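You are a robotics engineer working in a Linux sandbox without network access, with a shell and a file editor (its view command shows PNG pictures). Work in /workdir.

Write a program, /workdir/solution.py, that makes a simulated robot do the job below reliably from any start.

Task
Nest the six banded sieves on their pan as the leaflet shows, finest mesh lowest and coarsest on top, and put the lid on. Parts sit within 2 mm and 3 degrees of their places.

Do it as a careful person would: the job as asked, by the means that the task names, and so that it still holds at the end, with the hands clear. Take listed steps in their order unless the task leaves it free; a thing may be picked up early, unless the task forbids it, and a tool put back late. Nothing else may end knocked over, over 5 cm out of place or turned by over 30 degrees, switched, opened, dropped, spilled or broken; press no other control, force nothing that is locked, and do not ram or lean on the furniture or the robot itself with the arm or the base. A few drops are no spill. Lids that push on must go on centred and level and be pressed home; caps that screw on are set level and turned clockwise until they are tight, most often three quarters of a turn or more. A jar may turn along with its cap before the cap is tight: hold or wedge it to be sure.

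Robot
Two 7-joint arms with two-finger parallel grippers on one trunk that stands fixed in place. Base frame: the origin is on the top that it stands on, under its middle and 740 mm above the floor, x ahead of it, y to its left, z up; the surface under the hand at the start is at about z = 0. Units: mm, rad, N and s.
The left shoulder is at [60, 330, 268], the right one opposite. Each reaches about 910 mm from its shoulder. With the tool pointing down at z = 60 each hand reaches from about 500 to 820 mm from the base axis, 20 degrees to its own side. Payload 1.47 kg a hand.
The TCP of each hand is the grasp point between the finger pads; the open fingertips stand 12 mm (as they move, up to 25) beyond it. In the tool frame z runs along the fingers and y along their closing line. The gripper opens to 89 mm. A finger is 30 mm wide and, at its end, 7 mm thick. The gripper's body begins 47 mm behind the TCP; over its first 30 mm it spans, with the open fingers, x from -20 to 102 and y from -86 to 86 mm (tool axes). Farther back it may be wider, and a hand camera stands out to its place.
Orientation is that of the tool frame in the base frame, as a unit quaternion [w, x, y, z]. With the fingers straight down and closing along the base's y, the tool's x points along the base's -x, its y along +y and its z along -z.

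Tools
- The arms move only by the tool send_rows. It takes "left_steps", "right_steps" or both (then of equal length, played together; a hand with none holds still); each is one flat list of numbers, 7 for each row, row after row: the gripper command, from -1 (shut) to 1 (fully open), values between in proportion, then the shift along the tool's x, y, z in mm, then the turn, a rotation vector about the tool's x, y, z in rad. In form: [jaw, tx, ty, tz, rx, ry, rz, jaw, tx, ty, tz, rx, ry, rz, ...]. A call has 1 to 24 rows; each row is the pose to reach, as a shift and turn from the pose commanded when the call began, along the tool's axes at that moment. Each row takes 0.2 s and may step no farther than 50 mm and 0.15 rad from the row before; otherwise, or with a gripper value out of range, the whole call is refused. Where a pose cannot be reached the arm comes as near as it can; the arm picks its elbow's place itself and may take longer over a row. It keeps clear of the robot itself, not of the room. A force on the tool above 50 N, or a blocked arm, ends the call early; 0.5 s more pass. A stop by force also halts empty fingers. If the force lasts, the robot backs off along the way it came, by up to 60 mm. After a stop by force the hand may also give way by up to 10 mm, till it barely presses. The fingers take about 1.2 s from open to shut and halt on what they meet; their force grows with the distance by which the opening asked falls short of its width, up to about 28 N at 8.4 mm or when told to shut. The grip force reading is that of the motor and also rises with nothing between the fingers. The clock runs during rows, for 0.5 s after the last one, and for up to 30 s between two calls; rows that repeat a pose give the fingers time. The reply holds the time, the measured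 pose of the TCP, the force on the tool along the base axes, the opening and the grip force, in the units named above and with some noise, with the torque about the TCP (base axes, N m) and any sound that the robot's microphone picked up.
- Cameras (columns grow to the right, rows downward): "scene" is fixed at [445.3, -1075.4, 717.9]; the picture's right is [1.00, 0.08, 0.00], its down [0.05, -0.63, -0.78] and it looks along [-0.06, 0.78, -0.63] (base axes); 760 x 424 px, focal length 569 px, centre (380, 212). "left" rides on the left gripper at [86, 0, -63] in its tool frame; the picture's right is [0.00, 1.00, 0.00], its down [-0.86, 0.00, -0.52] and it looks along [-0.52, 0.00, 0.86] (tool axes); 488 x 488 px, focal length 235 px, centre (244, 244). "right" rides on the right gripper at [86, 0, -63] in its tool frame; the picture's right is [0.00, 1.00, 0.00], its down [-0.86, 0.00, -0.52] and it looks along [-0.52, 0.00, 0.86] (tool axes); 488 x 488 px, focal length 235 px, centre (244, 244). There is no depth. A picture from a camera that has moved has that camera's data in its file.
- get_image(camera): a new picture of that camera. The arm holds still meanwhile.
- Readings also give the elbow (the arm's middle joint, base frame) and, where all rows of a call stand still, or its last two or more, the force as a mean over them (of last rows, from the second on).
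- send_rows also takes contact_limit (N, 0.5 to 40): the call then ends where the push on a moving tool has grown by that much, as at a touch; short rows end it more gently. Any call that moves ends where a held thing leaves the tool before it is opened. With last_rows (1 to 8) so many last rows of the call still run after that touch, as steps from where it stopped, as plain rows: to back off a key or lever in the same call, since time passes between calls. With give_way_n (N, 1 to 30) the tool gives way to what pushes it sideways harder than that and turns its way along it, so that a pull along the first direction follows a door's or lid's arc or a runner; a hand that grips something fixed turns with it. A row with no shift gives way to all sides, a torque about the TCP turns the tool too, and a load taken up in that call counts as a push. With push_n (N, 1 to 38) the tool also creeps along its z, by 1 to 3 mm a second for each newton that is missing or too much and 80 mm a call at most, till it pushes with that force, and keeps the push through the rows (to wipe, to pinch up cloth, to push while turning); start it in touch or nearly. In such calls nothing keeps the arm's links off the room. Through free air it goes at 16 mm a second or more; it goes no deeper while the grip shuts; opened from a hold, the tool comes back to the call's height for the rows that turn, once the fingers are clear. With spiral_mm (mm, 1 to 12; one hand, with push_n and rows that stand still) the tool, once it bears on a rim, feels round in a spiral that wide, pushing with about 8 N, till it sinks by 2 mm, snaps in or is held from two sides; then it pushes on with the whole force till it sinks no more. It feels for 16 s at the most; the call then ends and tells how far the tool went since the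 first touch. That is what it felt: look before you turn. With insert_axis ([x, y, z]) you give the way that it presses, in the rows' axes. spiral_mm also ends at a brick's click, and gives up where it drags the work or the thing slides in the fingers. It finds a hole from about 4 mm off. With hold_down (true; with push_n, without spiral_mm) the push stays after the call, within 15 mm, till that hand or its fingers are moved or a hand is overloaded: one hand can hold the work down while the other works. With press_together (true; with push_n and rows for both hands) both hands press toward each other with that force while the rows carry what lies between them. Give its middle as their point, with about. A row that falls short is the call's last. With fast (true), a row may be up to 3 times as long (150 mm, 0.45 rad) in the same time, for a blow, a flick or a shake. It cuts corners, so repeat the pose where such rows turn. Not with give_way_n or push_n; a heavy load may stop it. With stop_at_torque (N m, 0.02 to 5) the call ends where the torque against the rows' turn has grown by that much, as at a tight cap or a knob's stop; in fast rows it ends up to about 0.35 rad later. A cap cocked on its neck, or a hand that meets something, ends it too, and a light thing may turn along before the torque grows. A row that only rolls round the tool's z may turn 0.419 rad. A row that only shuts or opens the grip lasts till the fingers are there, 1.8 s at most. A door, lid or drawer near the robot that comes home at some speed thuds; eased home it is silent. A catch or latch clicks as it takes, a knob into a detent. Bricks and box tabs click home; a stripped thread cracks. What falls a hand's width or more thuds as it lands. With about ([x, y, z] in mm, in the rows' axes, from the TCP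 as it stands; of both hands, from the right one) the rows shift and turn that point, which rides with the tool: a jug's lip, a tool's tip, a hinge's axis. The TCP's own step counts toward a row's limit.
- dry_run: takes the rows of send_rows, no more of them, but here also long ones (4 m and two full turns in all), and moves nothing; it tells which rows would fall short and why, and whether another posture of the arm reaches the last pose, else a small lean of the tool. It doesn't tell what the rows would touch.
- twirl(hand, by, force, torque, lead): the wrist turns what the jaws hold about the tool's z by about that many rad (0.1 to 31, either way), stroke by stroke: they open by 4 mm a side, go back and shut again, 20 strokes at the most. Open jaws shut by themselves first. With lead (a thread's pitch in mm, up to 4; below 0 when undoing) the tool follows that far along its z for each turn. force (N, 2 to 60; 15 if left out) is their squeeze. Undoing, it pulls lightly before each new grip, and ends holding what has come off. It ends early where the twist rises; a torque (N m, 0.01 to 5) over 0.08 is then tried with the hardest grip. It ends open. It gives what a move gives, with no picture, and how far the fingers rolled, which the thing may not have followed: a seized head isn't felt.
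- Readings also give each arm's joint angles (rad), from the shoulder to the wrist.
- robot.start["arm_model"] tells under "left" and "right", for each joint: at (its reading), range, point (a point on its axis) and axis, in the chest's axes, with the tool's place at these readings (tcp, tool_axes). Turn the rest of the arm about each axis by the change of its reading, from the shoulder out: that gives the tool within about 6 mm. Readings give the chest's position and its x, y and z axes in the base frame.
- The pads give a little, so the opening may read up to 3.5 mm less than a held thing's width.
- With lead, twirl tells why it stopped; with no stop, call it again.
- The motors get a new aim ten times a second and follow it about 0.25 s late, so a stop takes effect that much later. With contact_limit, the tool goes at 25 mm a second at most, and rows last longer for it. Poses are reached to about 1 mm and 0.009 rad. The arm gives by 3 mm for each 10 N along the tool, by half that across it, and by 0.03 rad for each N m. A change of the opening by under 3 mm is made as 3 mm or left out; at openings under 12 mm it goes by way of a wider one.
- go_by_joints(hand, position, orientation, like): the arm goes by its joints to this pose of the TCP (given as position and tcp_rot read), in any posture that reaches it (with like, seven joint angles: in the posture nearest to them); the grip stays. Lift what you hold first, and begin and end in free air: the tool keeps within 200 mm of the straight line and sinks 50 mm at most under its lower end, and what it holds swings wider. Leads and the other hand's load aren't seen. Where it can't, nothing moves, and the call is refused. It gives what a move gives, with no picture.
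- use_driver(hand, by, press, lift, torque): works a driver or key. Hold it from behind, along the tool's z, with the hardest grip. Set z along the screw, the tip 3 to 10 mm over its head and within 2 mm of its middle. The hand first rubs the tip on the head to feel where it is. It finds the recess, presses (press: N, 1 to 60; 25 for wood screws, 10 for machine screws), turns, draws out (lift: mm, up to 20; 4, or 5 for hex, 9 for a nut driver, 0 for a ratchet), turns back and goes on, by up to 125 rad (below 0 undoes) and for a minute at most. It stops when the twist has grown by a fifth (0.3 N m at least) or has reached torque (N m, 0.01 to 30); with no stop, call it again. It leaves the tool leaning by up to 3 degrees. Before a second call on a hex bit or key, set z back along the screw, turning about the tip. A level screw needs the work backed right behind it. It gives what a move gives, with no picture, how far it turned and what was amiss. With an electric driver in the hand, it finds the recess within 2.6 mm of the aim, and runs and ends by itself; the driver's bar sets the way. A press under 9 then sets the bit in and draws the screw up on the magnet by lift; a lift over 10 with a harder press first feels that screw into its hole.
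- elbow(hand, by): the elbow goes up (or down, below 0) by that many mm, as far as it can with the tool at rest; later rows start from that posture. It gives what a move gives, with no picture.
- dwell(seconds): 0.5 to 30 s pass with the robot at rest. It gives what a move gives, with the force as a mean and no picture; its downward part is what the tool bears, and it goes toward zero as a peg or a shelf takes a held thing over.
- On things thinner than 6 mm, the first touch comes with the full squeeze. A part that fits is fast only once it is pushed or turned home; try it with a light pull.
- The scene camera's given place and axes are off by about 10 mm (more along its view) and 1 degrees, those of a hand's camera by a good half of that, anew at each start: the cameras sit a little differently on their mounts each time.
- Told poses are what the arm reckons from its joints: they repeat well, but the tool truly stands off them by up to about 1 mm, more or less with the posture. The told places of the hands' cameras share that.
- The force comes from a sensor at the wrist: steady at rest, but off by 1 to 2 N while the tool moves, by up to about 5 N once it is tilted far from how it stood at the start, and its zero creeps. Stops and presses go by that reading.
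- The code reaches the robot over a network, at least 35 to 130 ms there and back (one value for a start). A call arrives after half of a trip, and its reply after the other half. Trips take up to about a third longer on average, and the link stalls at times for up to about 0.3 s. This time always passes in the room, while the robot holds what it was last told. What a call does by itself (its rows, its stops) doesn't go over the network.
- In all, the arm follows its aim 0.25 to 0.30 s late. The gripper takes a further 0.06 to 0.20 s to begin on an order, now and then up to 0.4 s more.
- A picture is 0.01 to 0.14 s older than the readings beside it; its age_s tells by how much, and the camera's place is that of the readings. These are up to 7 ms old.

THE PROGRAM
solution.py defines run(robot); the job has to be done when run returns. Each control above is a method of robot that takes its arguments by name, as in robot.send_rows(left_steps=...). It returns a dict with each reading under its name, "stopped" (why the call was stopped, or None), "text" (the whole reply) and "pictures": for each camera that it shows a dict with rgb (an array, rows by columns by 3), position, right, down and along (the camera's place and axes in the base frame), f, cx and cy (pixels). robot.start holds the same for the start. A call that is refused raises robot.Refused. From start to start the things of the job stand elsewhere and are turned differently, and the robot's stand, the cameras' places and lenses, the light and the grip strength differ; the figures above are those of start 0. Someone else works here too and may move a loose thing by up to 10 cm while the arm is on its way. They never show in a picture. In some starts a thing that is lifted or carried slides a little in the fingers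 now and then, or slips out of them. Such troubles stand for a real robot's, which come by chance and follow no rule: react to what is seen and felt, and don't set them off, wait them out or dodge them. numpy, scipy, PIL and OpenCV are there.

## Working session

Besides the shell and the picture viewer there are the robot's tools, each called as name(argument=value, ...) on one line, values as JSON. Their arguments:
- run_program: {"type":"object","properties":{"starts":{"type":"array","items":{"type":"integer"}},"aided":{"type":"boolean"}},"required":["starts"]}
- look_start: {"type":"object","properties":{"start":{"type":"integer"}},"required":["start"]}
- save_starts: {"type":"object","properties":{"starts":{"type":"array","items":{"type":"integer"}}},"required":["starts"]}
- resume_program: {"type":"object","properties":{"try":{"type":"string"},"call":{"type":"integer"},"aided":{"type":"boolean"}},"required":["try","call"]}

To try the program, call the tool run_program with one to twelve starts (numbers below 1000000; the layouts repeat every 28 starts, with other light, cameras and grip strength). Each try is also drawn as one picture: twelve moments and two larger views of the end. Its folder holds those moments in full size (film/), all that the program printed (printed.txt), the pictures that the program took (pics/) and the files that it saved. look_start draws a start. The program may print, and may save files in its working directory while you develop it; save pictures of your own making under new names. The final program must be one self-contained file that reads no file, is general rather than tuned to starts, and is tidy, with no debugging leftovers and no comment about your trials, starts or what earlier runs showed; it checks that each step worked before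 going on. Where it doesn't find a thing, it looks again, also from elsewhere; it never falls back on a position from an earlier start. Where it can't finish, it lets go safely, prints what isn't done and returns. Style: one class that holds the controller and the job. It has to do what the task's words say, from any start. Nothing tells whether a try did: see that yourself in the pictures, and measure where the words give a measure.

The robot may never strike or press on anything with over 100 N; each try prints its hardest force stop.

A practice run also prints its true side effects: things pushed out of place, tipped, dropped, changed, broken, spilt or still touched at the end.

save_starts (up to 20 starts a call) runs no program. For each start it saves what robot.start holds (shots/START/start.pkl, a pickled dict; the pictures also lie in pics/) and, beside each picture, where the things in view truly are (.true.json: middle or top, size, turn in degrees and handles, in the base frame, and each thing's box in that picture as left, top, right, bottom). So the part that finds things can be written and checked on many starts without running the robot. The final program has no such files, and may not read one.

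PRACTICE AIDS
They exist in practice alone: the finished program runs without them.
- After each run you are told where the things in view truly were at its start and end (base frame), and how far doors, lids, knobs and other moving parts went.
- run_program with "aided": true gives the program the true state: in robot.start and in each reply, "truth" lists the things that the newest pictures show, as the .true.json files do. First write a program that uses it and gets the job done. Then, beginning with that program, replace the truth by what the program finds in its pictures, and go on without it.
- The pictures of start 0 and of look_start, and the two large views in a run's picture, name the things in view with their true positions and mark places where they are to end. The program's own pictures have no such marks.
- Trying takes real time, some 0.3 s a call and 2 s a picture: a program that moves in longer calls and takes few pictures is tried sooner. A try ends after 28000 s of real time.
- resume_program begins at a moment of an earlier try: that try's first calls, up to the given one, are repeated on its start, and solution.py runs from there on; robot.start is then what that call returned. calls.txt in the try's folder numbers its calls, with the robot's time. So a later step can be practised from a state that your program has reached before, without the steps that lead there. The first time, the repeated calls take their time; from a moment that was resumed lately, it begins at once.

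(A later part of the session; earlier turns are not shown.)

```bash
cd /workdir; cat dev/p2_see.py dev/p3_parts.py
```

```text
    # ------------------------------------------------------------------ pictures

    def look(self, camera):
        """A new picture, prepared for measuring."""
        try:
            return self.prepare(camera, self.robot.get_image(camera=camera)["pictures"][camera])
        except self.robot.Refused as refusal:
            raise self.Retry(f"no picture from the {camera} camera: {refusal}")

    def prepare(self, camera, picture):
        """A picture with the table's tint and brightness taken out, and what stands before it."""
        rgb = np.asarray(picture["rgb"], np.float32)
        samples = rgb[::4, ::4].reshape(-1, 3)
        samples = samples[(samples.min(1) > 45) & (samples.max(1) < 250)]
        tints = samples / samples.mean(1, keepdims=True)
        tint = np.ones(3)
        for width in (0.2, 0.12, 0.08, 0.05):
            weights = np.exp(-((tints - tint) ** 2).sum(1) / width ** 2) + 1e-12
            tint = weights @ tints / weights.sum()
        colour = (rgb / (tint * (weights @ samples.mean(1)) / weights.sum())).astype(np.float32)
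        red, green, blue = cv2.split(colour)
        gold = np.maximum(np.minimum(red - blue, 1.6 * (green - blue)), 0)
        blocks = [MAST]
        for hand in HANDS:
            centres, radii = self.spheres(hand, self.joints(hand), self.state[hand + "_opening"])
            blocks.append(np.c_[centres[0], radii])
        blocks = np.vstack(blocks)
        position = np.array(picture["position"], float)
        axes = np.array([picture["right"], picture["down"], picture["along"]], float).T
        return self.mounted(Record(
            camera=camera, told=(position, axes), focal=picture["f"], colour=colour,
            gold=np.sqrt(gold + 0.1), light=np.sqrt(colour.mean(2) + 0.05),
            middle=np.array([picture["cx"], picture["cy"]]) - 0.5,
            blocks=blocks[np.linalg.norm(blocks[:, :3] - position, axis=1) > blocks[:, 3] + 30]))

    def mounted(self, view, mount=None):
        """The view with its camera's place corrected by how it truly sits on its mount."""
        mount = self.mount.get(view.camera, np.zeros(6)) if mount is None else mount
        position, axes = view.told
        return Record(**{**vars(view), "position": position + axes @ mount[:3],
                         "axes": axes @ Rotation.from_rotvec(mount[3:]).as_matrix()})

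    @staticmethod
    def project(view, points):
        local = (points - view.position) @ view.axes
        return view.middle + view.focal * local[..., :2] / np.maximum(local[..., 2:], 1e-3)

    @staticmethod
    def sample(image, pixels):
        """An image's values at a grid of pixels."""
        pixels = np.clip(pixels, -10, 3000).astype(np.float32)
        return cv2.remap(image, pixels, None, cv2.INTER_LINEAR, borderMode=cv2.BORDER_REPLICATE)

    def in_sight(self, view, points, covers=()):
        """Which points lie in a picture, hidden neither by the robot nor by the parts `covers`."""
        pixels = self.project(view, points)
        seen = ((pixels > 2) & (pixels < np.array(view.gold.shape[::-1]) - 3)).all(-1)
        rays = (points - view.position)[seen]
        length = np.linalg.norm(rays, axis=-1, keepdims=True)
        offset = view.blocks[:, :3] - view.position
        along = (rays / length) @ offset.T
        free = ~((along > 0) & (along < length)
                 & ((offset ** 2).sum(1) - along ** 2 < view.blocks[:, 3] ** 2)).any(1)
        for part in covers:
            for depth in np.linspace(0, HEIGHT[part.name] - SKIRT, 4):
                middle = part.centre - depth * part.normal - view.position
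                share = (middle @ part.normal / (rays @ part.normal))[:, None]
                free &= ((np.linalg.norm(share * rays - middle, axis=1) > RADIUS + 2.5)
                         | (np.abs(share[:, 0] - 0.5) > 0.5))
        seen[seen] = free
        return seen

    # ------------------------------------------------------------------ the leaflet and the wall

    def find_leaflet(self, view):
        """Where the pattern of the leaflet's drawings best fits a picture, and how well."""
        cell = 7.0
        across, up = np.meshgrid(np.arange(-900, 900, cell), np.arange(0, 260, cell))
        x = across[0, :int(SHEET_WIDTH / cell)] + 900 - SHEET_WIDTH / 2
        pattern = sum(ink * (np.abs(x - a) < w / 2) * (np.abs(up[:, :1] - b) < h / 2)
                      for a, b, w, h, ink in DRAWINGS)
        pattern = cv2.GaussianBlur(pattern.astype(np.float32), (0, 0), 1.0)
        rows, columns = np.indices(view.gold.shape)
        rays = np.dstack([(np.dstack([columns, rows]) - view.middle) / view.focal, np.ones(rows.shape)])
        far = (view.position + self.unit(rays[::4, ::4]) @ view.axes.T * 1500)
        free = cv2.resize(self.in_sight(view, far).astype(np.float32), view.gold.shape[::-1])
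        smooth = cv2.GaussianBlur(view.colour, (0, 0), 1.5)
        source = np.dstack([np.minimum(np.ptp(smooth, axis=2) / (smooth.max(2) + 0.3), 0.45), free])

        def fit(yaw, distance):
            back, side = np.array([[np.cos(yaw), np.sin(yaw), 0], [np.sin(yaw), -np.cos(yaw), 0]])
            slope = back * np.sin(SHEET_LEAN) + UP * np.cos(SHEET_LEAN)
            corner = distance * back - 900 * side - view.position
            if corner @ np.cross(side, slope) > -30:
                return -1.0, None
            lens = np.array([[view.focal, 0, view.middle[0]], [0, view.focal, view.middle[1]], [0, 0, 1]])
            warp = lens @ view.axes.T @ np.c_[cell * side, cell * slope, corner]
            ink, seen = cv2.split(cv2.warpPerspective(source, warp, across.shape[::-1],
                                                      flags=cv2.INTER_LINEAR | cv2.WARP_INVERSE_MAP))
            seen *= warp[2, 0] * (across + 900) / cell + warp[2, 1] * up / cell + warp[2, 2] > 0
            count, first, second = (np.convolve((seen * ink ** power).sum(0), np.ones(len(x)), "valid") + 1e-6
                                    for power in range(3))
            both, drawn, squares = (cv2.matchTemplate(image, mask, cv2.TM_CCORR)[0] for image, mask in (
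                (seen * ink, pattern), (seen, pattern), (seen, pattern ** 2)))
            spread = np.abs((second - first ** 2 / count + 0.5) * (squares - drawn ** 2 / count)) + 1e-3
            score = (both - first * drawn / count) / np.sqrt(spread) * (count / pattern.size) ** 0.35
            best = score.argmax()
            origin = distance * back + (across[0, best] + SHEET_WIDTH / 2) * side
            return score[best], Record(origin=origin, back=back, across=side, score=score[best])

        trials = [(yaw, distance) for yaw in np.arange(-1.4, 1.4, 0.07) for distance in range(200, 850, 18)]
        _, leaflet = max((fit(*trial) for trial in trials), key=lambda result: result[0])
        for turn, shift in ((0.035, 9), (0.012, 3)) if leaflet else ():
            yaws = np.arctan2(leaflet.back[1], leaflet.back[0]) + turn * np.arange(-3, 4)
            _, leaflet = max((fit(yaw, leaflet.origin[:2] @ [np.cos(yaw), np.sin(yaw)] + shift * step)
                              for yaw in yaws for step in range(-3, 4)), key=lambda result: result[0])
        return leaflet

    def find_wall(self, views):
        """The line behind the leaflet at which the grey of the table ends."""
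        across, behind = np.meshgrid(np.arange(-700, 700, 10.0), np.arange(60, 460, 5.0))
        points = self.leaflet.origin + np.dstack([across, behind]) @ [self.leaflet.across, self.leaflet.back]
        votes = np.zeros(across.shape)
        for view in views:
            colour = self.sample(view.colour, self.project(view, points))
            seen = self.in_sight(view, points) & ~self.behind_leaflet(view, points)
            brown = np.clip((colour[..., 0] - colour[..., 2]) / (colour.mean(2) + 0.05), 0, 0.35)
            step = np.where(seen[6:] & seen[:-6], brown[6:] - brown[:-6], 0)
            votes[3:-3] += cv2.blur(step, (1, 5))
        lines = list(product(np.arange(-0.2, 0.2, 0.01), range(int(SHEET_FOOT), 340, 5)))
        columns = np.arange(across.shape[1])
        scores = [ndimage.map_coordinates(votes, [(distance - 60 - np.tan(turn) * across[0]) / 5, columns],
                                          order=1).sum() for turn, distance in lines]
        turn, distance = lines[np.argmax(scores)] if max(scores) > 3 else (0.0, SHEET_FOOT)
        normal = self.leaflet.back * np.cos(turn) + self.leaflet.across * np.sin(turn)
        return Record(normal=normal, distance=(self.leaflet.origin + distance * self.leaflet.back) @ normal)

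    def behind_leaflet(self, view, points):
        """Which points the leaflet's sheet hides from a camera."""
        slope = self.leaflet.back * np.sin(SHEET_LEAN) + UP * np.cos(SHEET_LEAN)
        axes = np.c_[self.leaflet.across, slope, np.cross(self.leaflet.across, slope)]
        eye, target = (view.position - self.leaflet.origin) @ axes, (points - self.leaflet.origin) @ axes
        hit = eye + (target - eye) * (eye[2] / (eye[2] - target[..., 2:] + 1e-9))
        return ((eye[2] * target[..., 2] < 0) & (np.abs(hit[..., 0]) < SHEET_WIDTH / 2 + 15)
                & (np.abs(hit[..., 1] - SHEET_LENGTH / 2) < SHEET_LENGTH / 2 + 15))

    # ------------------------------------------------------------------ measuring parts

    def rim_edges(self, view, part, covers):
        """The edges of a part's rim, one row for each: their points, the way across them out of the
        brass, whether brightness rather than colour marks them, and whether the camera sees them."""
        out = self.around(part.normal, 120)
        inner, outer = part.centre + BORE * out, part.centre + RADIUS * out
        sight = self.unit(outer - view.position)
        side = self.unit(np.cross(sight, np.cross(part.normal, out)))
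        never = np.zeros(len(out), bool)
        if part.name == "lid":
            points = part.centre + LID_RADIUS * out - LID_EDGE * np.outer(side @ part.normal < 0, part.normal)
            return points[None], side[None], never[None], self.in_sight(view, points[None], covers)
        golden = part.name in ("pan", "yellow")  # their walls look like brass all the way down
        wall = part.centre - (BAND_BOTTOM if golden else BAND_TOP) * part.normal + BAND_RADIUS * out
        near = ((wall - outer) * side).sum(1) > 0
        sunk = BORE * out - MESH_DEPTH * (sight / (sight @ part.normal)[:, None] - part.normal)
        walled = np.linalg.norm(sunk, axis=1) > BORE + 3  # the inner wall lies behind the inner edge
        points = np.array([inner, np.where(near[:, None], wall, outer)])
        shown = [walled | (part.name != "pan"), ~(near & golden & (part.centre[2] > 50))]
        seen = self.in_sight(view, points, covers) & shown
        return points, np.array([-side, side]), np.array([walled, never]), seen

    def fit_rim(self, view, part, spread, covers=()):
        """Fit a part's rim to a picture, within about `spread` (level, upright, tilt) of its place.

        The result also tells what share of the rim was in sight and what share of that was found.
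        """
        prior = np.diag(np.array(spread, float)[[0, 0, 1, 2, 2, 2]] ** -2.0)
        moved = np.zeros(6)
        part = Record(name=part.name, centre=part.centre, normal=part.normal)
        reach = 1.3 * max(spread[:2]) * view.focal / np.linalg.norm(part.centre - view.position)
        for width in [*np.geomspace(max(reach, 1.5), 0.6, 5), 0, 0, 0]:  # in pixels; 0 for the finish
            points, sides, bright, seen = self.rim_edges(view, part, covers)
            if seen.any(0).mean() < 0.12:
                return None
            scale = view.focal / np.maximum((points - view.position) @ view.axes[:, 2], 20)[..., None]
            steps = np.arange(-4 - 3 * width, 4.01 + 3 * width, 0.25)
            across = steps + np.where(bright, 0, 0.3)[..., None]  # colours bleed a little
            pixels = self.project(view, points[:, :, None] + (sides / scale)[:, :, None] * across[..., None])
            light, gold = (self.sample(image, pixels.reshape(-1, len(steps), 2)).reshape(across.shape)
                           for image in (view.light, view.gold))
            slopes = -4 * ndimage.gaussian_filter(np.where(bright[..., None], light, gold), (0, 1, 2.4),
                                                  order=(0, 0, 1), mode=("nearest", "wrap", "nearest"))[seen]
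            effect = (np.concatenate([sides, np.cross(points - part.centre, sides)], -1) * scale)[seen]
            if width:
                strength = ndimage.gaussian_filter1d(np.tanh(np.maximum(slopes, -0.02) / 0.08), width, axis=1)
                stiffness = effect.T @ effect / len(effect) / width ** 2 + prior
                shape = np.linalg.cholesky(np.linalg.inv(stiffness))
                trials = self.random.normal(size=(1500, 6)) * self.random.uniform(0, 1.2, (1500, 1)) @ shape.T
                index = np.clip(np.rint((trials @ effect.T - steps[0]) * 4).astype(int), 0, len(steps) - 1)
                doubt = 0.004 * ((trials + moved) ** 2 @ np.diag(prior))
                change = trials[np.argmax(strength[np.arange(len(effect)), index].mean(1) - doubt)]
            else:
                peak = np.clip((slopes * np.exp(-steps ** 2 / 8)).argmax(1), 1, len(steps) - 2)
                before, top, after = (slopes[np.arange(len(peak)), peak + i] for i in (-1, 0, 1))
                offset = steps[peak] + 0.25 * np.clip((after - before) / np.maximum(
                    2 * (2 * top - before - after), 1e-6), -3, 3)
                weight = np.clip(top / 0.1, 0, 1) ** 2 / (1 + (offset / 0.5) ** 2)
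                change = np.linalg.solve(effect.T @ (weight[:, None] * effect) + prior,
                                         effect.T @ (weight * offset) - prior @ moved)
            moved += change
            part.centre = part.centre + change[:3]
            part.normal = Rotation.from_rotvec(change[3:]).apply(part.normal)
        part.seen = seen.any(0).mean()
        part.found = np.mean((top > 0.025) & (np.abs(offset) < 0.9))
        return part

    def rings(self, view, height, covers=()):
        """Places at this height around which brass ends in a circle of a part's size."""
        cell, count = 3.0, 520
        corner = view.position[:2] + 250 * view.axes[:2, 2] - cell * count / 2
        points = np.dstack([corner + cell * np.indices((count, count)).T, np.full((count, count), height)])
        coarse = points[2::4, 2::4]
        seen = self.in_sight(view, coarse, covers) & ~self.behind_leaflet(view, coarse)
        seen = cv2.resize(seen.astype(np.float32), (count, count))
        flat = cv2.GaussianBlur(self.sample(view.gold, self.project(view, points)), (0, 0), 0.7)
        slope = np.array(np.gradient(flat)[::-1])
        slope *= seen / (np.hypot(*slope) + 0.04)
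        offset = cell * (np.indices((41, 41))[::-1] - 20.0)
        ring = np.exp(-(np.hypot(*offset) - RADIUS) ** 2 / 12)
        ring /= ring.sum()
        score = sum(cv2.filter2D(slope[i], -1, -ring * offset[i] / RADIUS) for i in range(2))
        score /= np.maximum(cv2.filter2D(seen, -1, ring), 0.7)
        peaks = (score > 0.25) & (score == ndimage.maximum_filter(score, 19))
        return list(zip(score[peaks], points[peaks]))

    def recognise(self, view, part, covers=()):
        """Which part the colours at this place show; None where the picture doesn't tell."""
        def colours(points):
            red, green, blue = cv2.split(self.sample(view.colour, self.project(view, points)) + 0.01)
            total, seen = red + green + blue, self.in_sight(view, points, covers)
            return total / 3, (red - green) / total, (green - blue) / total, seen

        out = self.around(part.normal, 120)
        sight = self.unit(part.centre - view.position)
        slant = sight / -(sight @ part.normal) + part.normal  # how far a ray goes sideways as it sinks
        depth = 0 if part.name == "lid" else BAND_BOTTOM
        disc = np.array([radius * out for radius in (22, 30, 36, 42)])
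        light, _, yellow, seen = colours(part.centre - depth * part.normal + disc)
        seen &= np.linalg.norm(disc - depth * slant, axis=-1) < 45
        brass = np.mean(((yellow > 0.06) | (light > 1.2))[seen]) if seen.sum() > 15 else np.nan
        if part.name == "lid":
            knob = part.centre + 0.7 * KNOB_HEIGHT * part.normal + 4 * out[None]
            knob_light, _, knob_yellow, _ = colours(knob)
            dark = brass > 0.75 and np.median(knob_light) < 0.9 * np.median(light[seen])
            return "lid" if dark and np.median(knob_yellow) < 0.06 else None

        wall = np.array([part.centre - depth * part.normal + BAND_RADIUS * out for depth in range(8, 25, 2)])
        rays = wall[4] - view.position
        facing = -(self.unit(rays) * out).sum(-1)
        width = facing * (BAND_BOTTOM - BAND_TOP) * view.focal / np.linalg.norm(rays, axis=-1)
        light, red, yellow, seen = colours(wall)
        seen = seen.all(0) & (width > 3) & (facing > max(0.15, 0.5 * facing.max()))
        if seen.sum() < 6:
            return None
        # The lettering is lighter than a black band, and darker than a white one.
        lettering = 2 * np.log(light[3:6].mean(0) / light[[0, -1]].mean(0))[seen].mean()
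        light, red, yellow = (np.median(values[2:, seen]) for values in (light, red, yellow))
        grey = abs(red) < 0.04 and abs(yellow) < 0.05 and not brass > 0.5
        tests = {"red": red > 0.08 and yellow < 0.5 * red,
                 "blue": yellow < -0.04,
                 "green": red < -0.035 and yellow > 0.03,
                 "yellow": yellow > 0.1 and red > 0 and brass < 0.4,
                 "pan": yellow > max(0.07, red) and red > 0.03 and brass > 0.75,
                 "white": grey and light > 0.45 and light - lettering > 0.75 and width.max() > 5.5,
                 "black": grey and light - lettering < 0.5}
        return next((name for name, passed in tests.items() if passed), None)

    def covers_of(self, view, centre):
        """The known parts, in a hand or not, that may hide a rim at this place."""
        parts = [part for part in self.parts.values() if np.linalg.norm(part.centre - centre) > 60]
        return parts + ([self.held_place()] if self.held is not None else [])

    def sightings(self, view):
        """The parts that a picture shows, standing on the table or as the top of the stack."""
        load = [self.held_place()] if self.held is not None else []
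        top = self.stacked[-1]
        levels = [(self.rim_height(top) - HEIGHT[top], (top,))] * (top != "pan") + [(0.0, SHAPES)]
        found = []
        for base, shapes in levels:
            spots = [ring for height in (12, 28, 44) for ring in self.rings(view, base + height, load)]
            for _, spot in sorted(spots, key=lambda ring: -ring[0]):
                ray = spot - view.position
                if np.hypot(*ray[:2]) > -1.5 * ray[2] or any(np.linalg.norm(
                        self.seen_at(view, spot, part.centre[2]) - part.centre) < 50 for part in found):
                    continue
                part = self.standing_at(view, spot, shapes, base, load)
                if part and (part.name == top if base else part.name not in self.stacked[1:]):
                    found.append(part)
        return found

    @staticmethod
    def seen_at(view, point, height):
        """The place at this height that a camera sees in line with a point."""
        ray = point - view.position
        return view.position + ray * (height - view.position[2]) / ray[2]

    def standing_at(self, view, spot, shapes, base, covers):
        """The part, standing at the height `base`, that a ring of brass belongs to; None if in doubt."""
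        fits = []
        for shape in shapes:
            height = base + HEIGHT[shape]
            doubt = 10 + 0.03 * (view.position[2] - height)
            for depth in (0, BAND_BOTTOM) if shape in ("pan", "yellow") else (0,):
                centre = self.seen_at(view, spot, height - depth) + depth * UP
                fit = self.fit_rim(view, Record(name=shape, centre=centre, normal=UP), (5, 5, 0.01), covers)
                if fit and fit.seen > 0.5 and abs(fit.centre[2] - height) < doubt:
                    fit.found *= 0.8 if shape == "lid" else 1.0  # a mere outline fits the other parts too
                    fits.append(fit)
        fits.sort(key=lambda fit: -fit.found)
        for fit in fits:
            if fit.found > max(0.8 if fit.name == "pan" else 0.7, fits[0].found - 0.1):
                name = self.recognise(view, fit, covers)
                if name == fit.name or (fit.name == "red" and name not in SHAPES + (None,)):
                    centre = self.seen_at(view, fit.centre, base + HEIGHT[name])
                    return Record(name=name, centre=centre, normal=UP)
        return None

    def lying_askew(self, view, name):
        """Where a picture shows a fallen part, which may lean on another or lie on the stack."""
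        fits = []
        for height in (HEIGHT[name] + 10, HEIGHT[name] + 35, self.rim_height(name) + 5):
            for _, spot in sorted(self.rings(view, height), key=lambda ring: -ring[0])[:5]:
                fit = Record(name=name, centre=spot, normal=UP)
                for spread in ((12, 12, 0.25), (5, 5, 0.1)):
                    fit = fit and self.fit_rim(view, fit, spread)
                if fit and fit.seen > 0.5 and fit.found > 0.75 and self.recognise(view, fit) == name:
                    fits.append(fit)
        return max(fits, key=lambda fit: fit.found, default=None)

    @staticmethod
    def rim_height(name):
        """How high the top rim of a part is in the finished stack."""
        return SKIRT + sum(HEIGHT[below] - SKIRT for below in ORDER[:ORDER.index(name) + 1])
```

```bash
cd /workdir; cat dev/t_flush.py; ls runs | tail -60; cat dev/ed.py
```

```text
exec(open('dev/lib.py').read())
import re
np.set_printoptions(precision=2,suppress=True,linewidth=200)
R=[]
for d in sorted(sum([glob.glob('runs/%s_*'%r) for r in sys.argv[1:]],[])):
    seq=[]; last={'pan':(0.,np.zeros(2))}
    for line in open(d+('/log.txt' if os.path.exists(d+'/log.txt') else '/printed.txt')):
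        m=re.match(r'\s+PRESSED (\w+) (\S+) (\S+) \[(.*?)\]',line)
        if m:
            if m[2]=='None': seq=[]
            seq.append((0 if m[2]=='None' else float(m[2]),float(m[3])))
        m=re.match(r'RESULT (\w+) (\S+) \w+ miss \[(.*?)\] abs (\S+) tilt \[(.*?)\] \((\S+), (\S+)\)',line)
        if m and m[1]!='lid':
            t=np.array(m[5].split(),float); b=last[ORDER[ORDER.index(m[1])-1]]; last[m[1]]=(float(m[4]),t)
            R.append(dict(run=d[5:],name=m[1],yaw=float(m[7]),miss=float(m[3].split()[2]),abs=float(m[4]),dabs=float(m[4])-b[0],tilt=np.hypot(*t),dtilt=np.hypot(*(t-b[1])),z=float(m[6]),turns=np.cumsum([s[0] for s in seq]),h=np.array([s[1] for s in seq])))
pickle.dump(R,open('/tmp/flush.pkl','wb'))
for r in sorted(R,key=lambda r:abs(r['yaw'])):
    if abs(r['yaw'])>=2.5 or r['miss']>.5 or r['dtilt']>.4: print('%-12s %-6s yaw %5.1f z %3.0f miss %5.2f abs %5.2f dabs %5.2f tilt %.2f dtilt %.2f'%tuple(r[k] for k in 'run name yaw z miss abs dabs tilt dtilt'.split()),r['h'],'at %.1f'%r['turns'][-1])
for lo,hi in ((0,.6),(.6,1.6),(1.6,2.6),(2.6,3.6),(3.6,5.1),(5.1,12)):
    S=[r for r in R if lo<=abs(r['yaw'])<hi]
    print(lo,hi,len(S),*['%s %.2f+-%.2f'%(k,np.mean([r[k] for r in S]),np.std([r[k] for r in S])) for k in 'miss abs dabs tilt dtilt'.split()],'final-min %.2f+-%.2f'%(np.mean([r['h'][-1]-r['h'][:-1].min() for r in S]),np.std([r['h'][-1]-r['h'][:-1].min() for r in S])),'max-final %.2f+-%.2f'%(np.mean([r['h'][1:-1].max()-r['h'][-1] for r in S]),np.std([r['h'][1:-1].max()-r['h'][-1] for r in S])))
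011_start34
011_start37
011_start38
011_start39
011_start40
012_start28
012_start30
012_start32
012_start34
012_start37
012_start38
012_start39
012_start40
013_start56
013_start57
013_start58
013_start59
013_start60
013_start61
013_start62
013_start63
013_start65
013_start66
013_start68
013_start69
014_start67
014_start84
014_start85
014_start86
014_start87
014_start88
014_start89
014_start90
014_start93
014_start94
014_start96
014_start97
015_start14
015_start15
015_start16
015_start17
015_start18
015_start19
015_start20
015_start21
015_start22
015_start23
015_start24
015_start25
016_start140003
016_start26
016_start27
016_start280012
016_start28016
016_start420015
016_start56001
016_start560018
016_start700011
016_start840009
016_start980021
def sub(f,a,b,n=1):
    s=open(f).read(); assert s.count(a)>=1,(f,a); assert n!=1 or s.count(a)==1,(f,a,s.count(a)); open(f,'w').write(s.replace(a,b))
p0,p1,p2,p3,p4=['dev/p0_head.py','dev/p1_motion.py','dev/p2_see.py','dev/p3_parts.py','dev/p4_job.py']
```

```bash
cd /workdir; python3 dev/t_flush.py 013 014
```

```text
013_start66  green  yaw   0.0 z 131 miss -0.64 abs -0.11 dabs -0.64 tilt 0.30 dtilt 0.52 [ 0.94  0.73  0.6   0.34  0.28 -0.18] at 5.2
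014_start67  green  yaw   0.0 z 131 miss -0.53 abs  0.11 dabs -0.51 tilt 0.30 dtilt 0.61 [-0.66  0.25 -0.45 -0.16 -0.06 -0.76] at 0.1
014_start88  white  yaw   0.0 z 161 miss -0.22 abs -0.26 dabs -0.10 tilt 0.33 dtilt 0.55 [0.94 0.87 0.7  1.17 1.3  0.09] at -4.5
014_start89  yellow yaw   0.0 z 101 miss -0.92 abs -0.48 dabs -0.95 tilt 0.18 dtilt 0.71 [-0.02  0.77  0.5  -0.42 -0.04 -0.43] at 4.3
013_start58  yellow yaw  -0.5 z 101 miss -0.75 abs  0.04 dabs -0.72 tilt 0.32 dtilt 0.84 [ 0.4  -0.03 -0.11 -0.3  -1.1  -1.02] at 7.4
013_start58  green  yaw  -0.5 z 131 miss  0.08 abs  0.19 dabs  0.15 tilt 0.29 dtilt 0.47 [ 0.56  0.8   0.57 -0.07  0.08 -0.31] at 4.6
013_start59  green  yaw  -0.5 z 131 miss -0.09 abs -0.44 dabs -0.03 tilt 0.14 dtilt 0.45 [ 0.63  0.87  0.85  0.35 -0.14 -0.33] at 6.7
013_start59  black  yaw   0.5 z 192 miss  0.33 abs  0.15 dabs  0.39 tilt 1.02 dtilt 0.96 [ 0.87  0.57  0.79 -0.07  0.12  0.35] at 5.7
013_start62  black  yaw   0.5 z 191 miss  0.51 abs  0.61 dabs  0.76 tilt 0.17 dtilt 0.24 [ 1.16  0.55 -0.07  0.97  1.23 -0.03] at -4.0
013_start65  yellow yaw  -0.5 z 102 miss  0.40 abs  0.72 dabs  0.52 tilt 0.57 dtilt 0.48 [ 0.3   0.46  0.4  -0.41 -0.81  0.12] at 6.1
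013_start65  green  yaw  -0.5 z 131 miss -0.36 abs  0.40 dabs -0.32 tilt 0.07 dtilt 0.63 [ 0.16  1.82  0.51  0.38  0.37 -1.02] at 3.1
013_start69  yellow yaw  -0.5 z 102 miss -0.04 abs  0.48 dabs -0.02 tilt 0.52 dtilt 0.83 [ 0.7   0.08  0.4   0.52 -0.16 -0.06] at 10.8
014_start67  yellow yaw  -0.5 z 102 miss  0.30 abs  0.62 dabs  0.32 tilt 0.66 dtilt 0.40 [ 0.34  0.22  0.52 -0.46 -0.65  0.27] at 6.5
014_start85  green  yaw  -0.5 z 131 miss -0.40 abs  0.22 dabs -0.50 tilt 0.23 dtilt 0.87 [ 0.1   0.5  -0.62  0.5   0.72 -0.6 ] at -2.8
014_start88  yellow yaw  -0.5 z 101 miss -0.59 abs -0.04 dabs -0.54 tilt 0.09 dtilt 0.53 [ 0.37  0.08  0.29 -0.1  -0.88 -0.83] at 7.9
013_start56  white  yaw  -1.0 z 162 miss  0.06 abs  0.59 dabs  0.12 tilt 0.54 dtilt 0.76 [ 1.01  0.97  0.77  0.38  0.21 -0.14] at 5.5
014_start84  black  yaw  -1.0 z 191 miss -0.85 abs -0.36 dabs -0.78 tilt 0.06 dtilt 0.87 [ 0.61  0.62 -0.26 -0.15  0.85 -0.94] at -0.7
014_start85  blue   yaw   1.0 z  71 miss -0.03 abs  0.70 dabs  0.00 tilt 0.32 dtilt 0.56 [ 0.1  -0.61  4.08  4.6   4.5   3.6 ] at -8.2
014_start90  white  yaw  -1.0 z 162 miss  0.01 abs  0.58 dabs  0.10 tilt 0.57 dtilt 0.63 [1.52 1.92 1.9  0.57 1.6  0.43] at 3.5
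013_start69  green  yaw   1.5 z 132 miss  0.31 abs  0.76 dabs  0.28 tilt 0.11 dtilt 0.42 [-0.27  0.36 -0.06 -0.01  0.23 -0.61] at 0.4
014_start85  yellow yaw   1.5 z 102 miss -0.16 abs  0.72 dabs  0.02 tilt 0.64 dtilt 0.88 [ 0.15 -0.06 -0.14 -0.94 -0.24 -1.04] at 3.2
014_start88  red    yaw   1.5 z  42 miss  0.43 abs  0.50 dabs  0.50 tilt 0.61 dtilt 0.61 [-0.75 -0.09 -0.76 -0.65 -0.32 -0.15] at 0.4
014_start96  white  yaw   1.5 z 161 miss  0.57 abs  0.66 dabs  0.48 tilt 0.45 dtilt 0.44 [0.59 1.24 1.52 1.06 1.08 0.4 ] at 7.0
013_start61  yellow yaw  -2.0 z 102 miss  0.44 abs  0.29 dabs  0.44 tilt 0.43 dtilt 0.67 [ 0.28  0.61  0.09 -0.59  0.33 -0.26] at 2.0
013_start63  green  yaw   2.0 z 131 miss -0.45 abs  0.15 dabs -0.49 tilt 0.19 dtilt 0.46 [ 0.12 -0.54 -0.65 -0.69 -0.37 -0.95] at -1.1
014_start89  blue   yaw   2.0 z  72 miss  0.47 abs  0.47 dabs  0.58 tilt 0.65 dtilt 0.57 [ 0.6   0.56  0.55  0.36 -0.15 -0.36] at 7.4
014_start93  white  yaw  -2.0 z 161 miss  0.57 abs  0.10 dabs  0.64 tilt 0.45 dtilt 0.74 [1.34 0.42 0.87 1.28 1.06 0.26] at -7.7
013_start56  red    yaw  -2.5 z  41 miss -0.11 abs -0.03 dabs -0.03 tilt 0.33 dtilt 0.33 [-0.08  0.28 -0.16 -0.5  -0.31 -0.41] at 3.5
013_start57  white  yaw  -2.5 z 162 miss  0.62 abs  0.56 dabs  0.64 tilt 0.83 dtilt 0.90 [ 0.61  0.66  0.52 -0.19  0.36  0.14] at 3.4
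013_start59  blue   yaw   2.5 z  71 miss  0.13 abs -0.18 dabs  0.23 tilt 0.19 dtilt 0.45 [0.8  0.56 0.53 0.63 1.31 0.37] at -3.2
013_start61  green  yaw  -2.5 z 132 miss  0.18 abs  0.50 dabs  0.21 tilt 0.59 dtilt 0.37 [ 1.32  1.54  1.35  0.31 -0.02 -0.01] at 5.8
013_start62  green  yaw  -2.5 z 131 miss  0.43 abs  0.26 dabs  0.45 tilt 0.18 dtilt 0.43 [ 1.23 -0.08  1.43  0.83  0.19  0.18] at 10.7
013_start63  yellow yaw  -2.5 z 102 miss  0.55 abs  0.64 dabs  0.65 tilt 0.57 dtilt 0.65 [ 0.79  0.5   0.79  0.41 -0.12 -0.42] at 8.0
013_start65  black  yaw   2.5 z 192 miss  0.32 abs  0.66 dabs  0.32 tilt 0.40 dtilt 0.45 [-0.6   0.21 -0.76 -0.03  0.21 -0.84] at -2.0
014_start67  red    yaw   2.5 z  41 miss  0.22 abs  0.29 dabs  0.29 tilt 0.33 dtilt 0.33 [-0.36  0.46  0.22 -0.42  0.14 -0.52] at 3.1
014_start86  blue   yaw  -2.5 z  71 miss  0.10 abs  0.29 dabs  0.29 tilt 0.25 dtilt 0.03 [ 1.09  1.11  0.78  0.85 -0.1   0.13] at 7.4
014_start88  black  yaw   2.5 z 192 miss  0.87 abs  0.80 dabs  1.06 tilt 1.01 dtilt 1.07 [1.3  0.43 3.27 3.44 2.47 2.55] at -9.4
014_start94  black  yaw   2.5 z 192 miss  0.75 abs  0.74 dabs  0.85 tilt 1.01 dtilt 1.03 [ 1.45  0.8   1.03  1.29 -0.42  0.35] at 9.6
013_start59  yellow yaw  -3.0 z 101 miss -0.34 abs -0.41 dabs -0.23 tilt 0.46 dtilt 0.65 [-0.22  0.85 -0.4   0.9   0.86 -0.1 ] at -3.0
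013_start66  blue   yaw   3.0 z  71 miss  0.16 abs  0.44 dabs  0.22 tilt 0.10 dtilt 0.21 [1.07 0.96 1.59 0.64 0.41 0.21] at 7.4
013_start68  yellow yaw  -3.0 z 101 miss  0.15 abs -0.01 dabs  0.11 tilt 0.11 dtilt 0.27 [-0.42  0.11 -0.32  0.51  0.48 -0.52] at -4.5
014_start89  green  yaw   3.0 z 132 miss  0.59 abs  0.13 dabs  0.61 tilt 0.38 dtilt 0.54 [-0.33  0.76  0.58 -0.14  0.45 -0.04] at 3.3
014_start89  black  yaw   3.0 z 192 miss  1.49 abs  1.01 dabs  1.56 tilt 0.93 dtilt 0.84 [ 0.77  1.    0.94 -0.09  0.57  0.91] at 4.0
014_start84  yellow yaw  -4.0 z 102 miss -0.01 abs  0.13 dabs  0.19 tilt 0.50 dtilt 0.29 [ 0.52  0.88  0.75 -0.59  0.39  0.24] at 3.6
014_start88  blue   yaw   4.0 z  71 miss -0.04 abs  0.50 dabs  0.00 tilt 0.44 dtilt 0.40 [ 0.07  1.06  0.11 -0.22 -0.48 -1.  ] at 4.3
014_start93  black  yaw   4.0 z 192 miss  0.40 abs  0.58 dabs  0.48 tilt 0.83 dtilt 1.06 [1.01 0.21 0.6  1.15 0.94 0.51] at -7.2
013_start58  blue   yaw  -4.5 z  72 miss  0.32 abs  0.76 dabs  0.41 tilt 0.73 dtilt 0.81 [ 0.85  0.52  0.55 -1.44 -1.55 -1.41] at 5.7
013_start68  black  yaw   4.5 z 192 miss  0.73 abs  0.61 dabs  0.76 tilt 0.93 dtilt 0.74 [ 0.14  0.84 -0.17  0.43  0.35  0.5 ] at -0.4
014_start85  red    yaw   4.5 z  42 miss  0.64 abs  0.70 dabs  0.70 tilt 0.37 dtilt 0.37 [-0.14 -0.61 -0.34 -0.04  1.06  1.15] at -4.2
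014_start93  red    yaw  -4.5 z  42 miss  0.51 abs  0.56 dabs  0.56 tilt 0.53 dtilt 0.53 [ 0.29  0.43  0.03  0.07  0.25 -0.08] at 0.8
014_start96  black  yaw  -4.5 z 192 miss  0.44 abs  1.01 dabs  0.35 tilt 0.83 dtilt 1.25 [-0.18  0.23 -0.22  0.23  1.87  1.93] at -2.9
013_start56  yellow yaw  -5.5 z 102 miss  0.31 abs  0.53 dabs  0.49 tilt 0.89 dtilt 0.59 [ 0.25 -0.05  0.57  0.55  0.24  0.29] at -10.3
013_start69  blue   yaw  -5.5 z  72 miss  0.59 abs  0.50 dabs  0.62 tilt 0.46 dtilt 0.66 [2.2  1.27 1.07 1.34 0.92 1.09] at 10.0
014_start90  yellow yaw   6.5 z 102 miss  0.48 abs  0.48 dabs  0.51 tilt 0.60 dtilt 0.61 [0.71 0.4  0.45 0.56 0.42 0.31] at -9.1
014_start67  blue   yaw   9.5 z  72 miss  0.89 abs  1.29 dabs  1.00 tilt 0.73 dtilt 0.78 [0.86 0.61 0.47 0.93 0.58 0.65] at -7.2
0 0.6 70 miss -0.08+-0.30 abs 0.04+-0.27 dabs -0.03+-0.33 tilt 0.24+-0.17 dtilt 0.29+-0.20 final-min -0.06+-0.35 max-final 1.15+-0.44
0.6 1.6 36 miss -0.12+-0.33 abs 0.16+-0.35 dabs -0.09+-0.34 tilt 0.31+-0.21 dtilt 0.33+-0.20 final-min -0.00+-0.79 max-final 1.02+-0.46
1.6 2.6 24 miss 0.16+-0.39 abs 0.27+-0.31 dabs 0.22+-0.40 tilt 0.44+-0.25 dtilt 0.44+-0.28 final-min 0.13+-0.51 max-final 0.89+-0.28
2.6 3.6 5 miss 0.41+-0.62 abs 0.23+-0.48 dabs 0.45+-0.61 tilt 0.40+-0.30 dtilt 0.50+-0.24 final-min 0.26+-0.42 max-final 0.86+-0.43
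3.6 5.1 8 miss 0.37+-0.26 abs 0.61+-0.23 dabs 0.43+-0.24 tilt 0.65+-0.20 dtilt 0.68+-0.32 final-min 0.65+-0.85 max-final 0.75+-0.77
5.1 12 4 miss 0.57+-0.21 abs 0.70+-0.34 dabs 0.66+-0.21 tilt 0.67+-0.16 dtilt 0.66+-0.07 final-min 0.15+-0.15 max-final 0.27+-0.01
```

```bash
cd /workdir; python3 - <<'E'
import pickle, numpy as np
np.set_printoptions(precision=2,suppress=True,linewidth=200)
R=pickle.load(open('/tmp/flush.pkl','rb'))
for r in sorted(R,key=lambda r:r['h'][1:-1].max()-r['h'][-1])[:45]:
    print('%-12s %-6s yaw %5.1f miss %5.2f tilt %.2f'%tuple(r[k] for k in 'run name yaw miss tilt'.split()),r['h'],'at %.1f'%r['turns'][-1], 'gain %.2f'%(r['h'][1:-1].max()-r['h'][-1]))
E
cat dev/x_seat.py | head -80
```

```text
014_start85  red    yaw   4.5 miss  0.64 tilt 0.37 [-0.14 -0.61 -0.34 -0.04  1.06  1.15] at -4.2 gain -0.09
014_start96  black  yaw  -4.5 miss  0.44 tilt 0.83 [-0.18  0.23 -0.22  0.23  1.87  1.93] at -2.9 gain -0.06
014_start88  red    yaw   1.5 miss  0.43 tilt 0.61 [-0.75 -0.09 -0.76 -0.65 -0.32 -0.15] at 0.4 gain 0.06
013_start62  yellow yaw   1.0 miss -0.92 tilt 0.40 [1.48 0.83 1.36 1.15 1.01 1.29] at 11.0 gain 0.07
014_start89  black  yaw   3.0 miss  1.49 tilt 0.93 [ 0.77  1.    0.94 -0.09  0.57  0.91] at 4.0 gain 0.09
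014_start90  red    yaw  -1.0 miss -0.18 tilt 0.25 [-0.06 -0.12 -0.06 -0.11  0.08 -0.06] at -3.1 gain 0.14
014_start86  red    yaw   2.0 miss -0.12 tilt 0.24 [-0.21 -0.11 -0.14 -0.18  0.02 -0.16] at -1.4 gain 0.18
013_start60  blue   yaw  -0.5 miss -0.02 tilt 0.49 [ 0.08  0.25 -0.04  0.1   0.09  0.06] at 0.1 gain 0.19
013_start69  blue   yaw  -5.5 miss  0.59 tilt 0.46 [2.2  1.27 1.07 1.34 0.92 1.09] at 10.0 gain 0.25
014_start67  yellow yaw  -0.5 miss  0.30 tilt 0.66 [ 0.34  0.22  0.52 -0.46 -0.65  0.27] at 6.5 gain 0.25
014_start90  yellow yaw   6.5 miss  0.48 tilt 0.60 [0.71 0.4  0.45 0.56 0.42 0.31] at -9.1 gain 0.25
013_start62  red    yaw   1.0 miss  0.31 tilt 0.19 [-0.45 -0.17 -0.15 -0.2  -0.06 -0.32] at -1.8 gain 0.26
013_start56  yellow yaw  -5.5 miss  0.31 tilt 0.89 [ 0.25 -0.05  0.57  0.55  0.24  0.29] at -10.3 gain 0.28
014_start67  blue   yaw   9.5 miss  0.89 tilt 0.73 [0.86 0.61 0.47 0.93 0.58 0.65] at -7.2 gain 0.28
013_start68  black  yaw   4.5 miss  0.73 tilt 0.93 [ 0.14  0.84 -0.17  0.43  0.35  0.5 ] at -0.4 gain 0.34
013_start65  yellow yaw  -0.5 miss  0.40 tilt 0.57 [ 0.3   0.46  0.4  -0.41 -0.81  0.12] at 6.1 gain 0.34
014_start87  blue   yaw   0.0 miss  0.15 tilt 0.14 [-0.24  0.2  -0.01 -0.11 -0.19 -0.14] at 4.6 gain 0.34
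014_start97  blue   yaw   0.0 miss  0.03 tilt 0.10 [-0.36  0.32  0.05 -0.39  0.06 -0.05] at 2.7 gain 0.37
014_start84  green  yaw  -2.0 miss  0.12 tilt 0.82 [ 1.35  0.77  0.46  0.14 -0.27  0.33] at 5.9 gain 0.44
013_start59  black  yaw   0.5 miss  0.33 tilt 1.02 [ 0.87  0.57  0.79 -0.07  0.12  0.35] at 5.7 gain 0.44
014_start84  red    yaw   0.5 miss -0.18 tilt 0.30 [0.37 0.45 0.52 0.4  0.46 0.05] at 6.2 gain 0.47
014_start93  red    yaw  -4.5 miss  0.51 tilt 0.53 [ 0.29  0.43  0.03  0.07  0.25 -0.08] at 0.8 gain 0.51
013_start57  white  yaw  -2.5 miss  0.62 tilt 0.83 [ 0.61  0.66  0.52 -0.19  0.36  0.14] at 3.4 gain 0.52
014_start94  yellow yaw   1.0 miss -0.27 tilt 0.06 [ 0.19  0.41 -0.01  0.28  0.49 -0.03] at -1.9 gain 0.52
014_start90  black  yaw   1.0 miss -0.28 tilt 0.47 [0.82 0.98 0.32 0.89 1.48 0.93] at -2.6 gain 0.55
013_start61  red    yaw  -0.5 miss  0.26 tilt 0.12 [ 0.01  0.25  0.39 -0.14 -0.15 -0.17] at 6.2 gain 0.56
013_start65  red    yaw   1.5 miss  0.37 tilt 0.14 [ 0.3   0.31  0.74  0.26 -0.03  0.17] at 8.2 gain 0.57
013_start63  green  yaw   2.0 miss -0.45 tilt 0.19 [ 0.12 -0.54 -0.65 -0.69 -0.37 -0.95] at -1.1 gain 0.58
013_start69  yellow yaw  -0.5 miss -0.04 tilt 0.52 [ 0.7   0.08  0.4   0.52 -0.16 -0.06] at 10.8 gain 0.58
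013_start60  yellow yaw   1.5 miss -0.30 tilt 0.28 [0.68 0.88 0.74 0.71 0.42 0.27] at 6.7 gain 0.61
014_start88  green  yaw   2.0 miss -0.07 tilt 0.24 [ 0.92  0.86 -0.22  0.62  0.87  0.25] at -2.1 gain 0.62
014_start93  black  yaw   4.0 miss  0.40 tilt 0.83 [1.01 0.21 0.6  1.15 0.94 0.51] at -7.2 gain 0.64
014_start84  yellow yaw  -4.0 miss -0.01 tilt 0.50 [ 0.52  0.88  0.75 -0.59  0.39  0.24] at 3.6 gain 0.64
014_start67  blue   yaw   0.5 miss -0.10 tilt 0.25 [ 1.08 -0.26  0.37  0.61  0.55 -0.04] at -7.8 gain 0.65
014_start97  red    yaw  -0.5 miss -0.02 tilt 0.07 [-0.46 -0.18 -0.6  -0.24 -0.01 -0.68] at -2.5 gain 0.67
013_start68  red    yaw   0.0 miss  0.24 tilt 0.20 [ 0.34 -0.23  0.51  0.37 -0.31 -0.17] at 10.7 gain 0.68
013_start56  red    yaw  -2.5 miss -0.11 tilt 0.33 [-0.08  0.28 -0.16 -0.5  -0.31 -0.41] at 3.5 gain 0.69
014_start94  blue   yaw   0.0 miss -0.10 tilt 0.19 [0.89 1.08 0.59 0.52 0.41 0.36] at 3.9 gain 0.72
013_start62  blue   yaw   2.0 miss  0.39 tilt 0.35 [ 0.24 -0.25  0.24  0.26 -0.44 -0.49] at 10.7 gain 0.75
013_start63  black  yaw  -0.5 miss -0.16 tilt 0.11 [0.44 0.75 0.17 0.7  1.01 0.25] at -2.6 gain 0.76
014_start84  blue   yaw   0.0 miss -0.15 tilt 0.32 [ 1.39  0.12 -0.06  1.12  0.47  0.36] at -6.7 gain 0.76
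014_start89  green  yaw   3.0 miss  0.59 tilt 0.38 [-0.33  0.76  0.58 -0.14  0.45 -0.04] at 3.3 gain 0.80
013_start68  blue   yaw   1.0 miss -0.38 tilt 0.19 [0.71 0.32 0.47 0.99 0.8  0.18] at -6.8 gain 0.81
014_start93  blue   yaw   2.0 miss -0.57 tilt 0.41 [-0.56  0.4   0.2  -0.45  0.11 -0.41] at 3.1 gain 0.81
013_start58  red    yaw   0.0 miss  0.21 tilt 0.16 [-0.09  0.26  0.01  0.24  0.68 -0.15] at -2.7 gain 0.83

class X(Dev):
    todo = {}
    def lower_into(self, seat):
        hand, name = self.held.hand, self.held.name
        kind = self.kind = self.todo.setdefault(name, list(self.random.permutation(list('ABCD'))) if name in ('red', 'yellow', 'white') else ['E']).pop() if self.todo.get(name, 1) else 'E'
        a = self.random.uniform(0, 6.3); self.off = 1.0 * np.array([np.cos(a), np.sin(a), 0]) * (kind != 'E')
        seat = Record(centre=seat.centre + self.off, normal=UP)
        self.bring(self.held, seat, 11, step=4)
        t = np.linspace(0, 1, 24); circle = np.c_[np.cos(t * 6 * np.pi), np.sin(t * 6 * np.pi), np.zeros((24, 4))] * (1 - t)[:, None]
        if kind in 'BE':
            if not self.bring(self.held, seat, 2.5, step=2, contact_limit=4):
                self.play(hand, 2.5 * circle + np.outer(t, [0, 0, 1.5, 0, 0, 0]))
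            self.move(hand, self.pose(hand)[0] - 6 * UP, step=1.5, contact_limit=4)
        else:
            self.bring(self.held, seat, -5, step=2, contact_limit=4)
        print('    touched', self.held_place().centre - seat.centre)
        if kind == 'C':
            self.play(hand, np.outer([0, 0, 0, .5, 1, .5, 0, -.5, -1, -.5, 0, 0], [0, 0, 0, 0, 0, .06]), push_n=5, about=self.held.centre.tolist())
        if kind == 'D':
            self.play(hand, 2.0 * circle, push_n=3)
        print('    settled', self.held_place().centre - seat.centre)
    def sits(self, part):
        seat = self.seat_for(part.name); below = self.parts[self.stacked[-1]]
        if np.linalg.norm(part.centre - seat.centre) > 10: return False
        print('RESULT', part.name, self.kind, 'off', self.off, 'miss', part.centre - seat.centre, 'abs %.2f' % (part.centre[2] - self.rim_height(part.name)), 'tilt', np.degrees(part.normal[:2]), 'below', np.degrees(below.normal[:2]), self.truth[part.name])
        return self.kind == 'E'
def run(robot):
    job = X(robot); job.tr(robot.start)
    try: job.do_job()
    finally:
        pickle.dump(dict(log=job.log, start={k: v for k, v in robot.start.items() if k != 'pictures'}), open('log.pkl', 'wb'))
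```

```bash
cd /workdir; python3 - <<'E'
import pickle, numpy as np
np.set_printoptions(precision=2,suppress=True,linewidth=200)
R=pickle.load(open('/tmp/flush.pkl','rb'))
nom=dict(red=41,blue=71,yellow=101,green=131,white=161,black=191)
bad=np.array([abs(r['yaw'])>3.5 for r in R]); high=np.array([r['z']-nom[r['name']] for r in R])>0
print(len(R),bad.sum(),high.sum(),(bad&high).sum())
g=lambda k:np.array([r[k] for r in R])
T=np.radians(g('tilt'))*52.5
for nm,s in dict(miss=g('miss'),abs=g('abs'),tilt=T,misstilt=g('miss')+T,abstilt=g('abs')+T,meantilt=(g('abs')+g('miss'))/2+T).items():
    print(nm)
    for q in (.9,.85,.8,.75,.7,.6):
        t=np.quantile(s,q); print('   q %.2f thr %.2f  bad caught %d/%d  high caught %d/%d'%(q,t,(s[bad]>t).sum(),bad.sum(),(s[high]>t).sum(),high.sum()))
runs=sorted(set(r['run'] for r in R))
for n in runs: print(n,np.array([r['abs']+np.radians(r['tilt'])*52.5 for r in R if r['run']==n]),[int(r['z']-nom[r['name']]) for r in R if r['run']==n],[r['yaw'] for r in R if r['run']==n])
E
```

```text
147 12 38 11
miss
   q 0.90 thr 0.47  bad caught 6/12  high caught 12/38
   q 0.85 thr 0.42  bad caught 7/12  high caught 16/38
   q 0.80 thr 0.32  bad caught 8/12  high caught 19/38
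   q 0.75 thr 0.25  bad caught 10/12  high caught 24/38
   q 0.70 thr 0.18  bad caught 10/12  high caught 24/38
   q 0.60 thr 0.07  bad caught 10/12  high caught 27/38
abs
   q 0.90 thr 0.63  bad caught 4/12  high caught 12/38
   q 0.85 thr 0.56  bad caught 6/12  high caught 17/38
   q 0.80 thr 0.50  bad caught 10/12  high caught 23/38
   q 0.75 thr 0.44  bad caught 11/12  high caught 28/38
   q 0.70 thr 0.35  bad caught 11/12  high caught 31/38
   q 0.60 thr 0.22  bad caught 11/12  high caught 35/38
tilt
   q 0.90 thr 0.61  bad caught 6/12  high caught 15/38
   q 0.85 thr 0.53  bad caught 7/12  high caught 22/38
   q 0.80 thr 0.47  bad caught 8/12  high caught 30/38
   q 0.75 thr 0.41  bad caught 10/12  high caught 33/38
   q 0.70 thr 0.37  bad caught 11/12  high caught 34/38
   q 0.60 thr 0.29  bad caught 12/12  high caught 37/38
misstilt
   q 0.90 thr 0.99  bad caught 8/12  high caught 15/38
   q 0.85 thr 0.91  bad caught 10/12  high caught 20/38
   q 0.80 thr 0.68  bad caught 10/12  high caught 26/38
   q 0.75 thr 0.56  bad caught 10/12  high caught 28/38
   q 0.70 thr 0.45  bad caught 10/12  high caught 31/38
   q 0.60 thr 0.33  bad caught 12/12  high caught 35/38
abstilt
   q 0.90 thr 1.13  bad caught 6/12  high caught 15/38
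   q 0.85 thr 1.06  bad caught 6/12  high caught 20/38
   q 0.80 thr 0.99  bad caught 9/12  high caught 27/38
   q 0.75 thr 0.84  bad caught 11/12  high caught 32/38
   q 0.70 thr 0.60  bad caught 11/12  high caught 36/38
   q 0.60 thr 0.46  bad caught 12/12  high caught 38/38
meantilt
   q 0.90 thr 1.06  bad caught 6/12  high caught 15/38
   q 0.85 thr 0.94  bad caught 10/12  high caught 21/38
   q 0.80 thr 0.82  bad caught 10/12  high caught 28/38
   q 0.75 thr 0.67  bad caught 10/12  high caught 33/38
   q 0.70 thr 0.56  bad caught 11/12  high caught 34/38
   q 0.60 thr 0.40  bad caught 12/12  high caught 38/38
013_start56 [0.27 0.31 1.34 1.12 1.08 0.4 ] [0, 0, 1, 1, 1, 0] [-2.5, -0.5, -5.5, 1.0, -1.0, -1.0]
013_start57 [ 0.14 -0.3   0.39 -0.01  1.32  0.78] [0, 0, 0, 0, 1, 1] [-0.5, 1.0, 0.0, -0.5, -2.5, -2.0]
013_start58 [0.5  1.43 0.34 0.46 0.15 0.13] [0, 1, 0, 0, 0, 0] [0.0, -4.5, -0.5, -0.5, -1.0, 0.5]
013_start59 [-0.15 -0.01  0.01 -0.31  0.02  1.08] [0, 0, 0, 0, 0, 1] [0.0, 2.5, -3.0, -0.5, 0.0, 0.5]
013_start60 [ 0.19  0.32 -0.13 -0.12  0.23  0.64] [0, 0, 0, 0, 0, 0] [0.0, -0.5, 1.5, 0.0, 0.0, 0.0]
013_start61 [0.47 0.1  0.68 1.04 0.83 0.99] [0, 0, 1, 1, 1, 1] [-0.5, 0.0, -2.0, -2.5, -0.5, -1.5]
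013_start62 [0.52 1.08 0.18 0.42 0.18 0.77] [0, 0, 0, 0, 0, 0] [1.0, 2.0, 1.0, -2.5, 1.0, 0.5]
013_start63 [ 0.08  0.12  1.16  0.33  0.03 -0.09] [0, 0, 1, 0, 0, 0] [2.0, -1.5, -2.5, 2.0, -0.5, -0.5]
013_start65 [0.57 0.34 1.24 0.47 0.42 1.02] [0, 0, 1, 0, 0, 1] [1.5, -0.5, -0.5, -0.5, 0.5, 2.5]
013_start66 [0.46 0.53 0.88 0.17 0.3  0.45] [0, 0, 0, 0, 0, 0] [0.0, 3.0, -1.0, 0.0, -1.0, 0.5]
013_start68 [0.59 0.05 0.09 0.14 0.04 1.46] [0, 0, 0, 0, 0, 1] [0.0, 1.0, -3.0, 0.5, 0.5, 4.5]
013_start69 [0.13 0.92 0.96 0.86 0.44 0.2 ] [0, 1, 1, 1, 0, 0] [-0.5, -5.5, -0.5, 1.5, -1.0, -0.5]
014_start67 [ 0.6   1.95  0.53  1.22  0.38 -0.02  0.16] [0, 1, 0, 1, 0, 0, 0] [2.5, 9.5, 0.5, -0.5, 0.0, 1.0, 0.0]
014_start84 [ 0.2   0.23  0.59  1.    1.24 -0.31] [0, 0, 1, 1, 1, 0] [0.5, 0.0, -4.0, -2.0, 1.0, -1.0]
014_start85 [1.04 1.   1.31 0.43 0.22 0.17] [1, 0, 1, 0, 0, 0] [4.5, 1.0, 1.5, -0.5, -1.0, -2.0]
014_start86 [0.22 0.52 0.18 0.18 0.24 0.32] [0, 0, 0, 0, 0, 0] [2.0, -2.5, -1.0, 0.0, 0.0, 0.0]
014_start87 [0.05 0.29 0.19 0.18 0.14 0.15] [0, 0, 0, 0, 0, 0] [-1.0, 0.0, -1.5, 0.0, -0.5, 0.5]
014_start88 [ 1.06  0.91  0.04  0.06  0.05  1.72 -0.05] [1, 0, 0, 0, 0, 1, 0] [1.5, 4.0, -0.5, 2.0, 0.0, 2.5, -0.5]
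014_start89 [-0.01  1.06 -0.31  0.48 -0.43  1.86 -0.01] [0, 1, 0, 1, 0, 1, 0] [0.5, 2.0, 0.0, 3.0, 0.5, 3.0, 0.0]
014_start90 [ 0.13 -0.    1.03  0.96  1.11  0.8 ] [0, 0, 1, 1, 1, 1] [-1.0, -1.0, 6.5, -0.5, -1.0, 1.0]
014_start93 [ 1.05  0.47  0.01 -0.26  0.51  1.34] [1, 0, 0, 0, 0, 1] [-4.5, 2.0, -2.0, 0.5, -2.0, 4.0]
014_start94 [ 0.21  0.06 -0.19  0.01 -0.    1.66] [0, 0, 0, 0, 0, 1] [1.0, 0.0, 1.0, -1.0, 0.0, 2.5]
014_start96 [0.67 0.55 0.06 0.2  1.07 1.77] [0, 0, 0, 0, 0, 1] [0.0, -1.0, 0.0, -0.5, 1.5, -4.5]
014_start97 [ 0.06  0.1   0.17 -0.14  0.46  0.04] [0, 0, 0, 0, 0, 0] [-0.5, 0.0, -0.5, 0.0, 0.5, 0.5]
```

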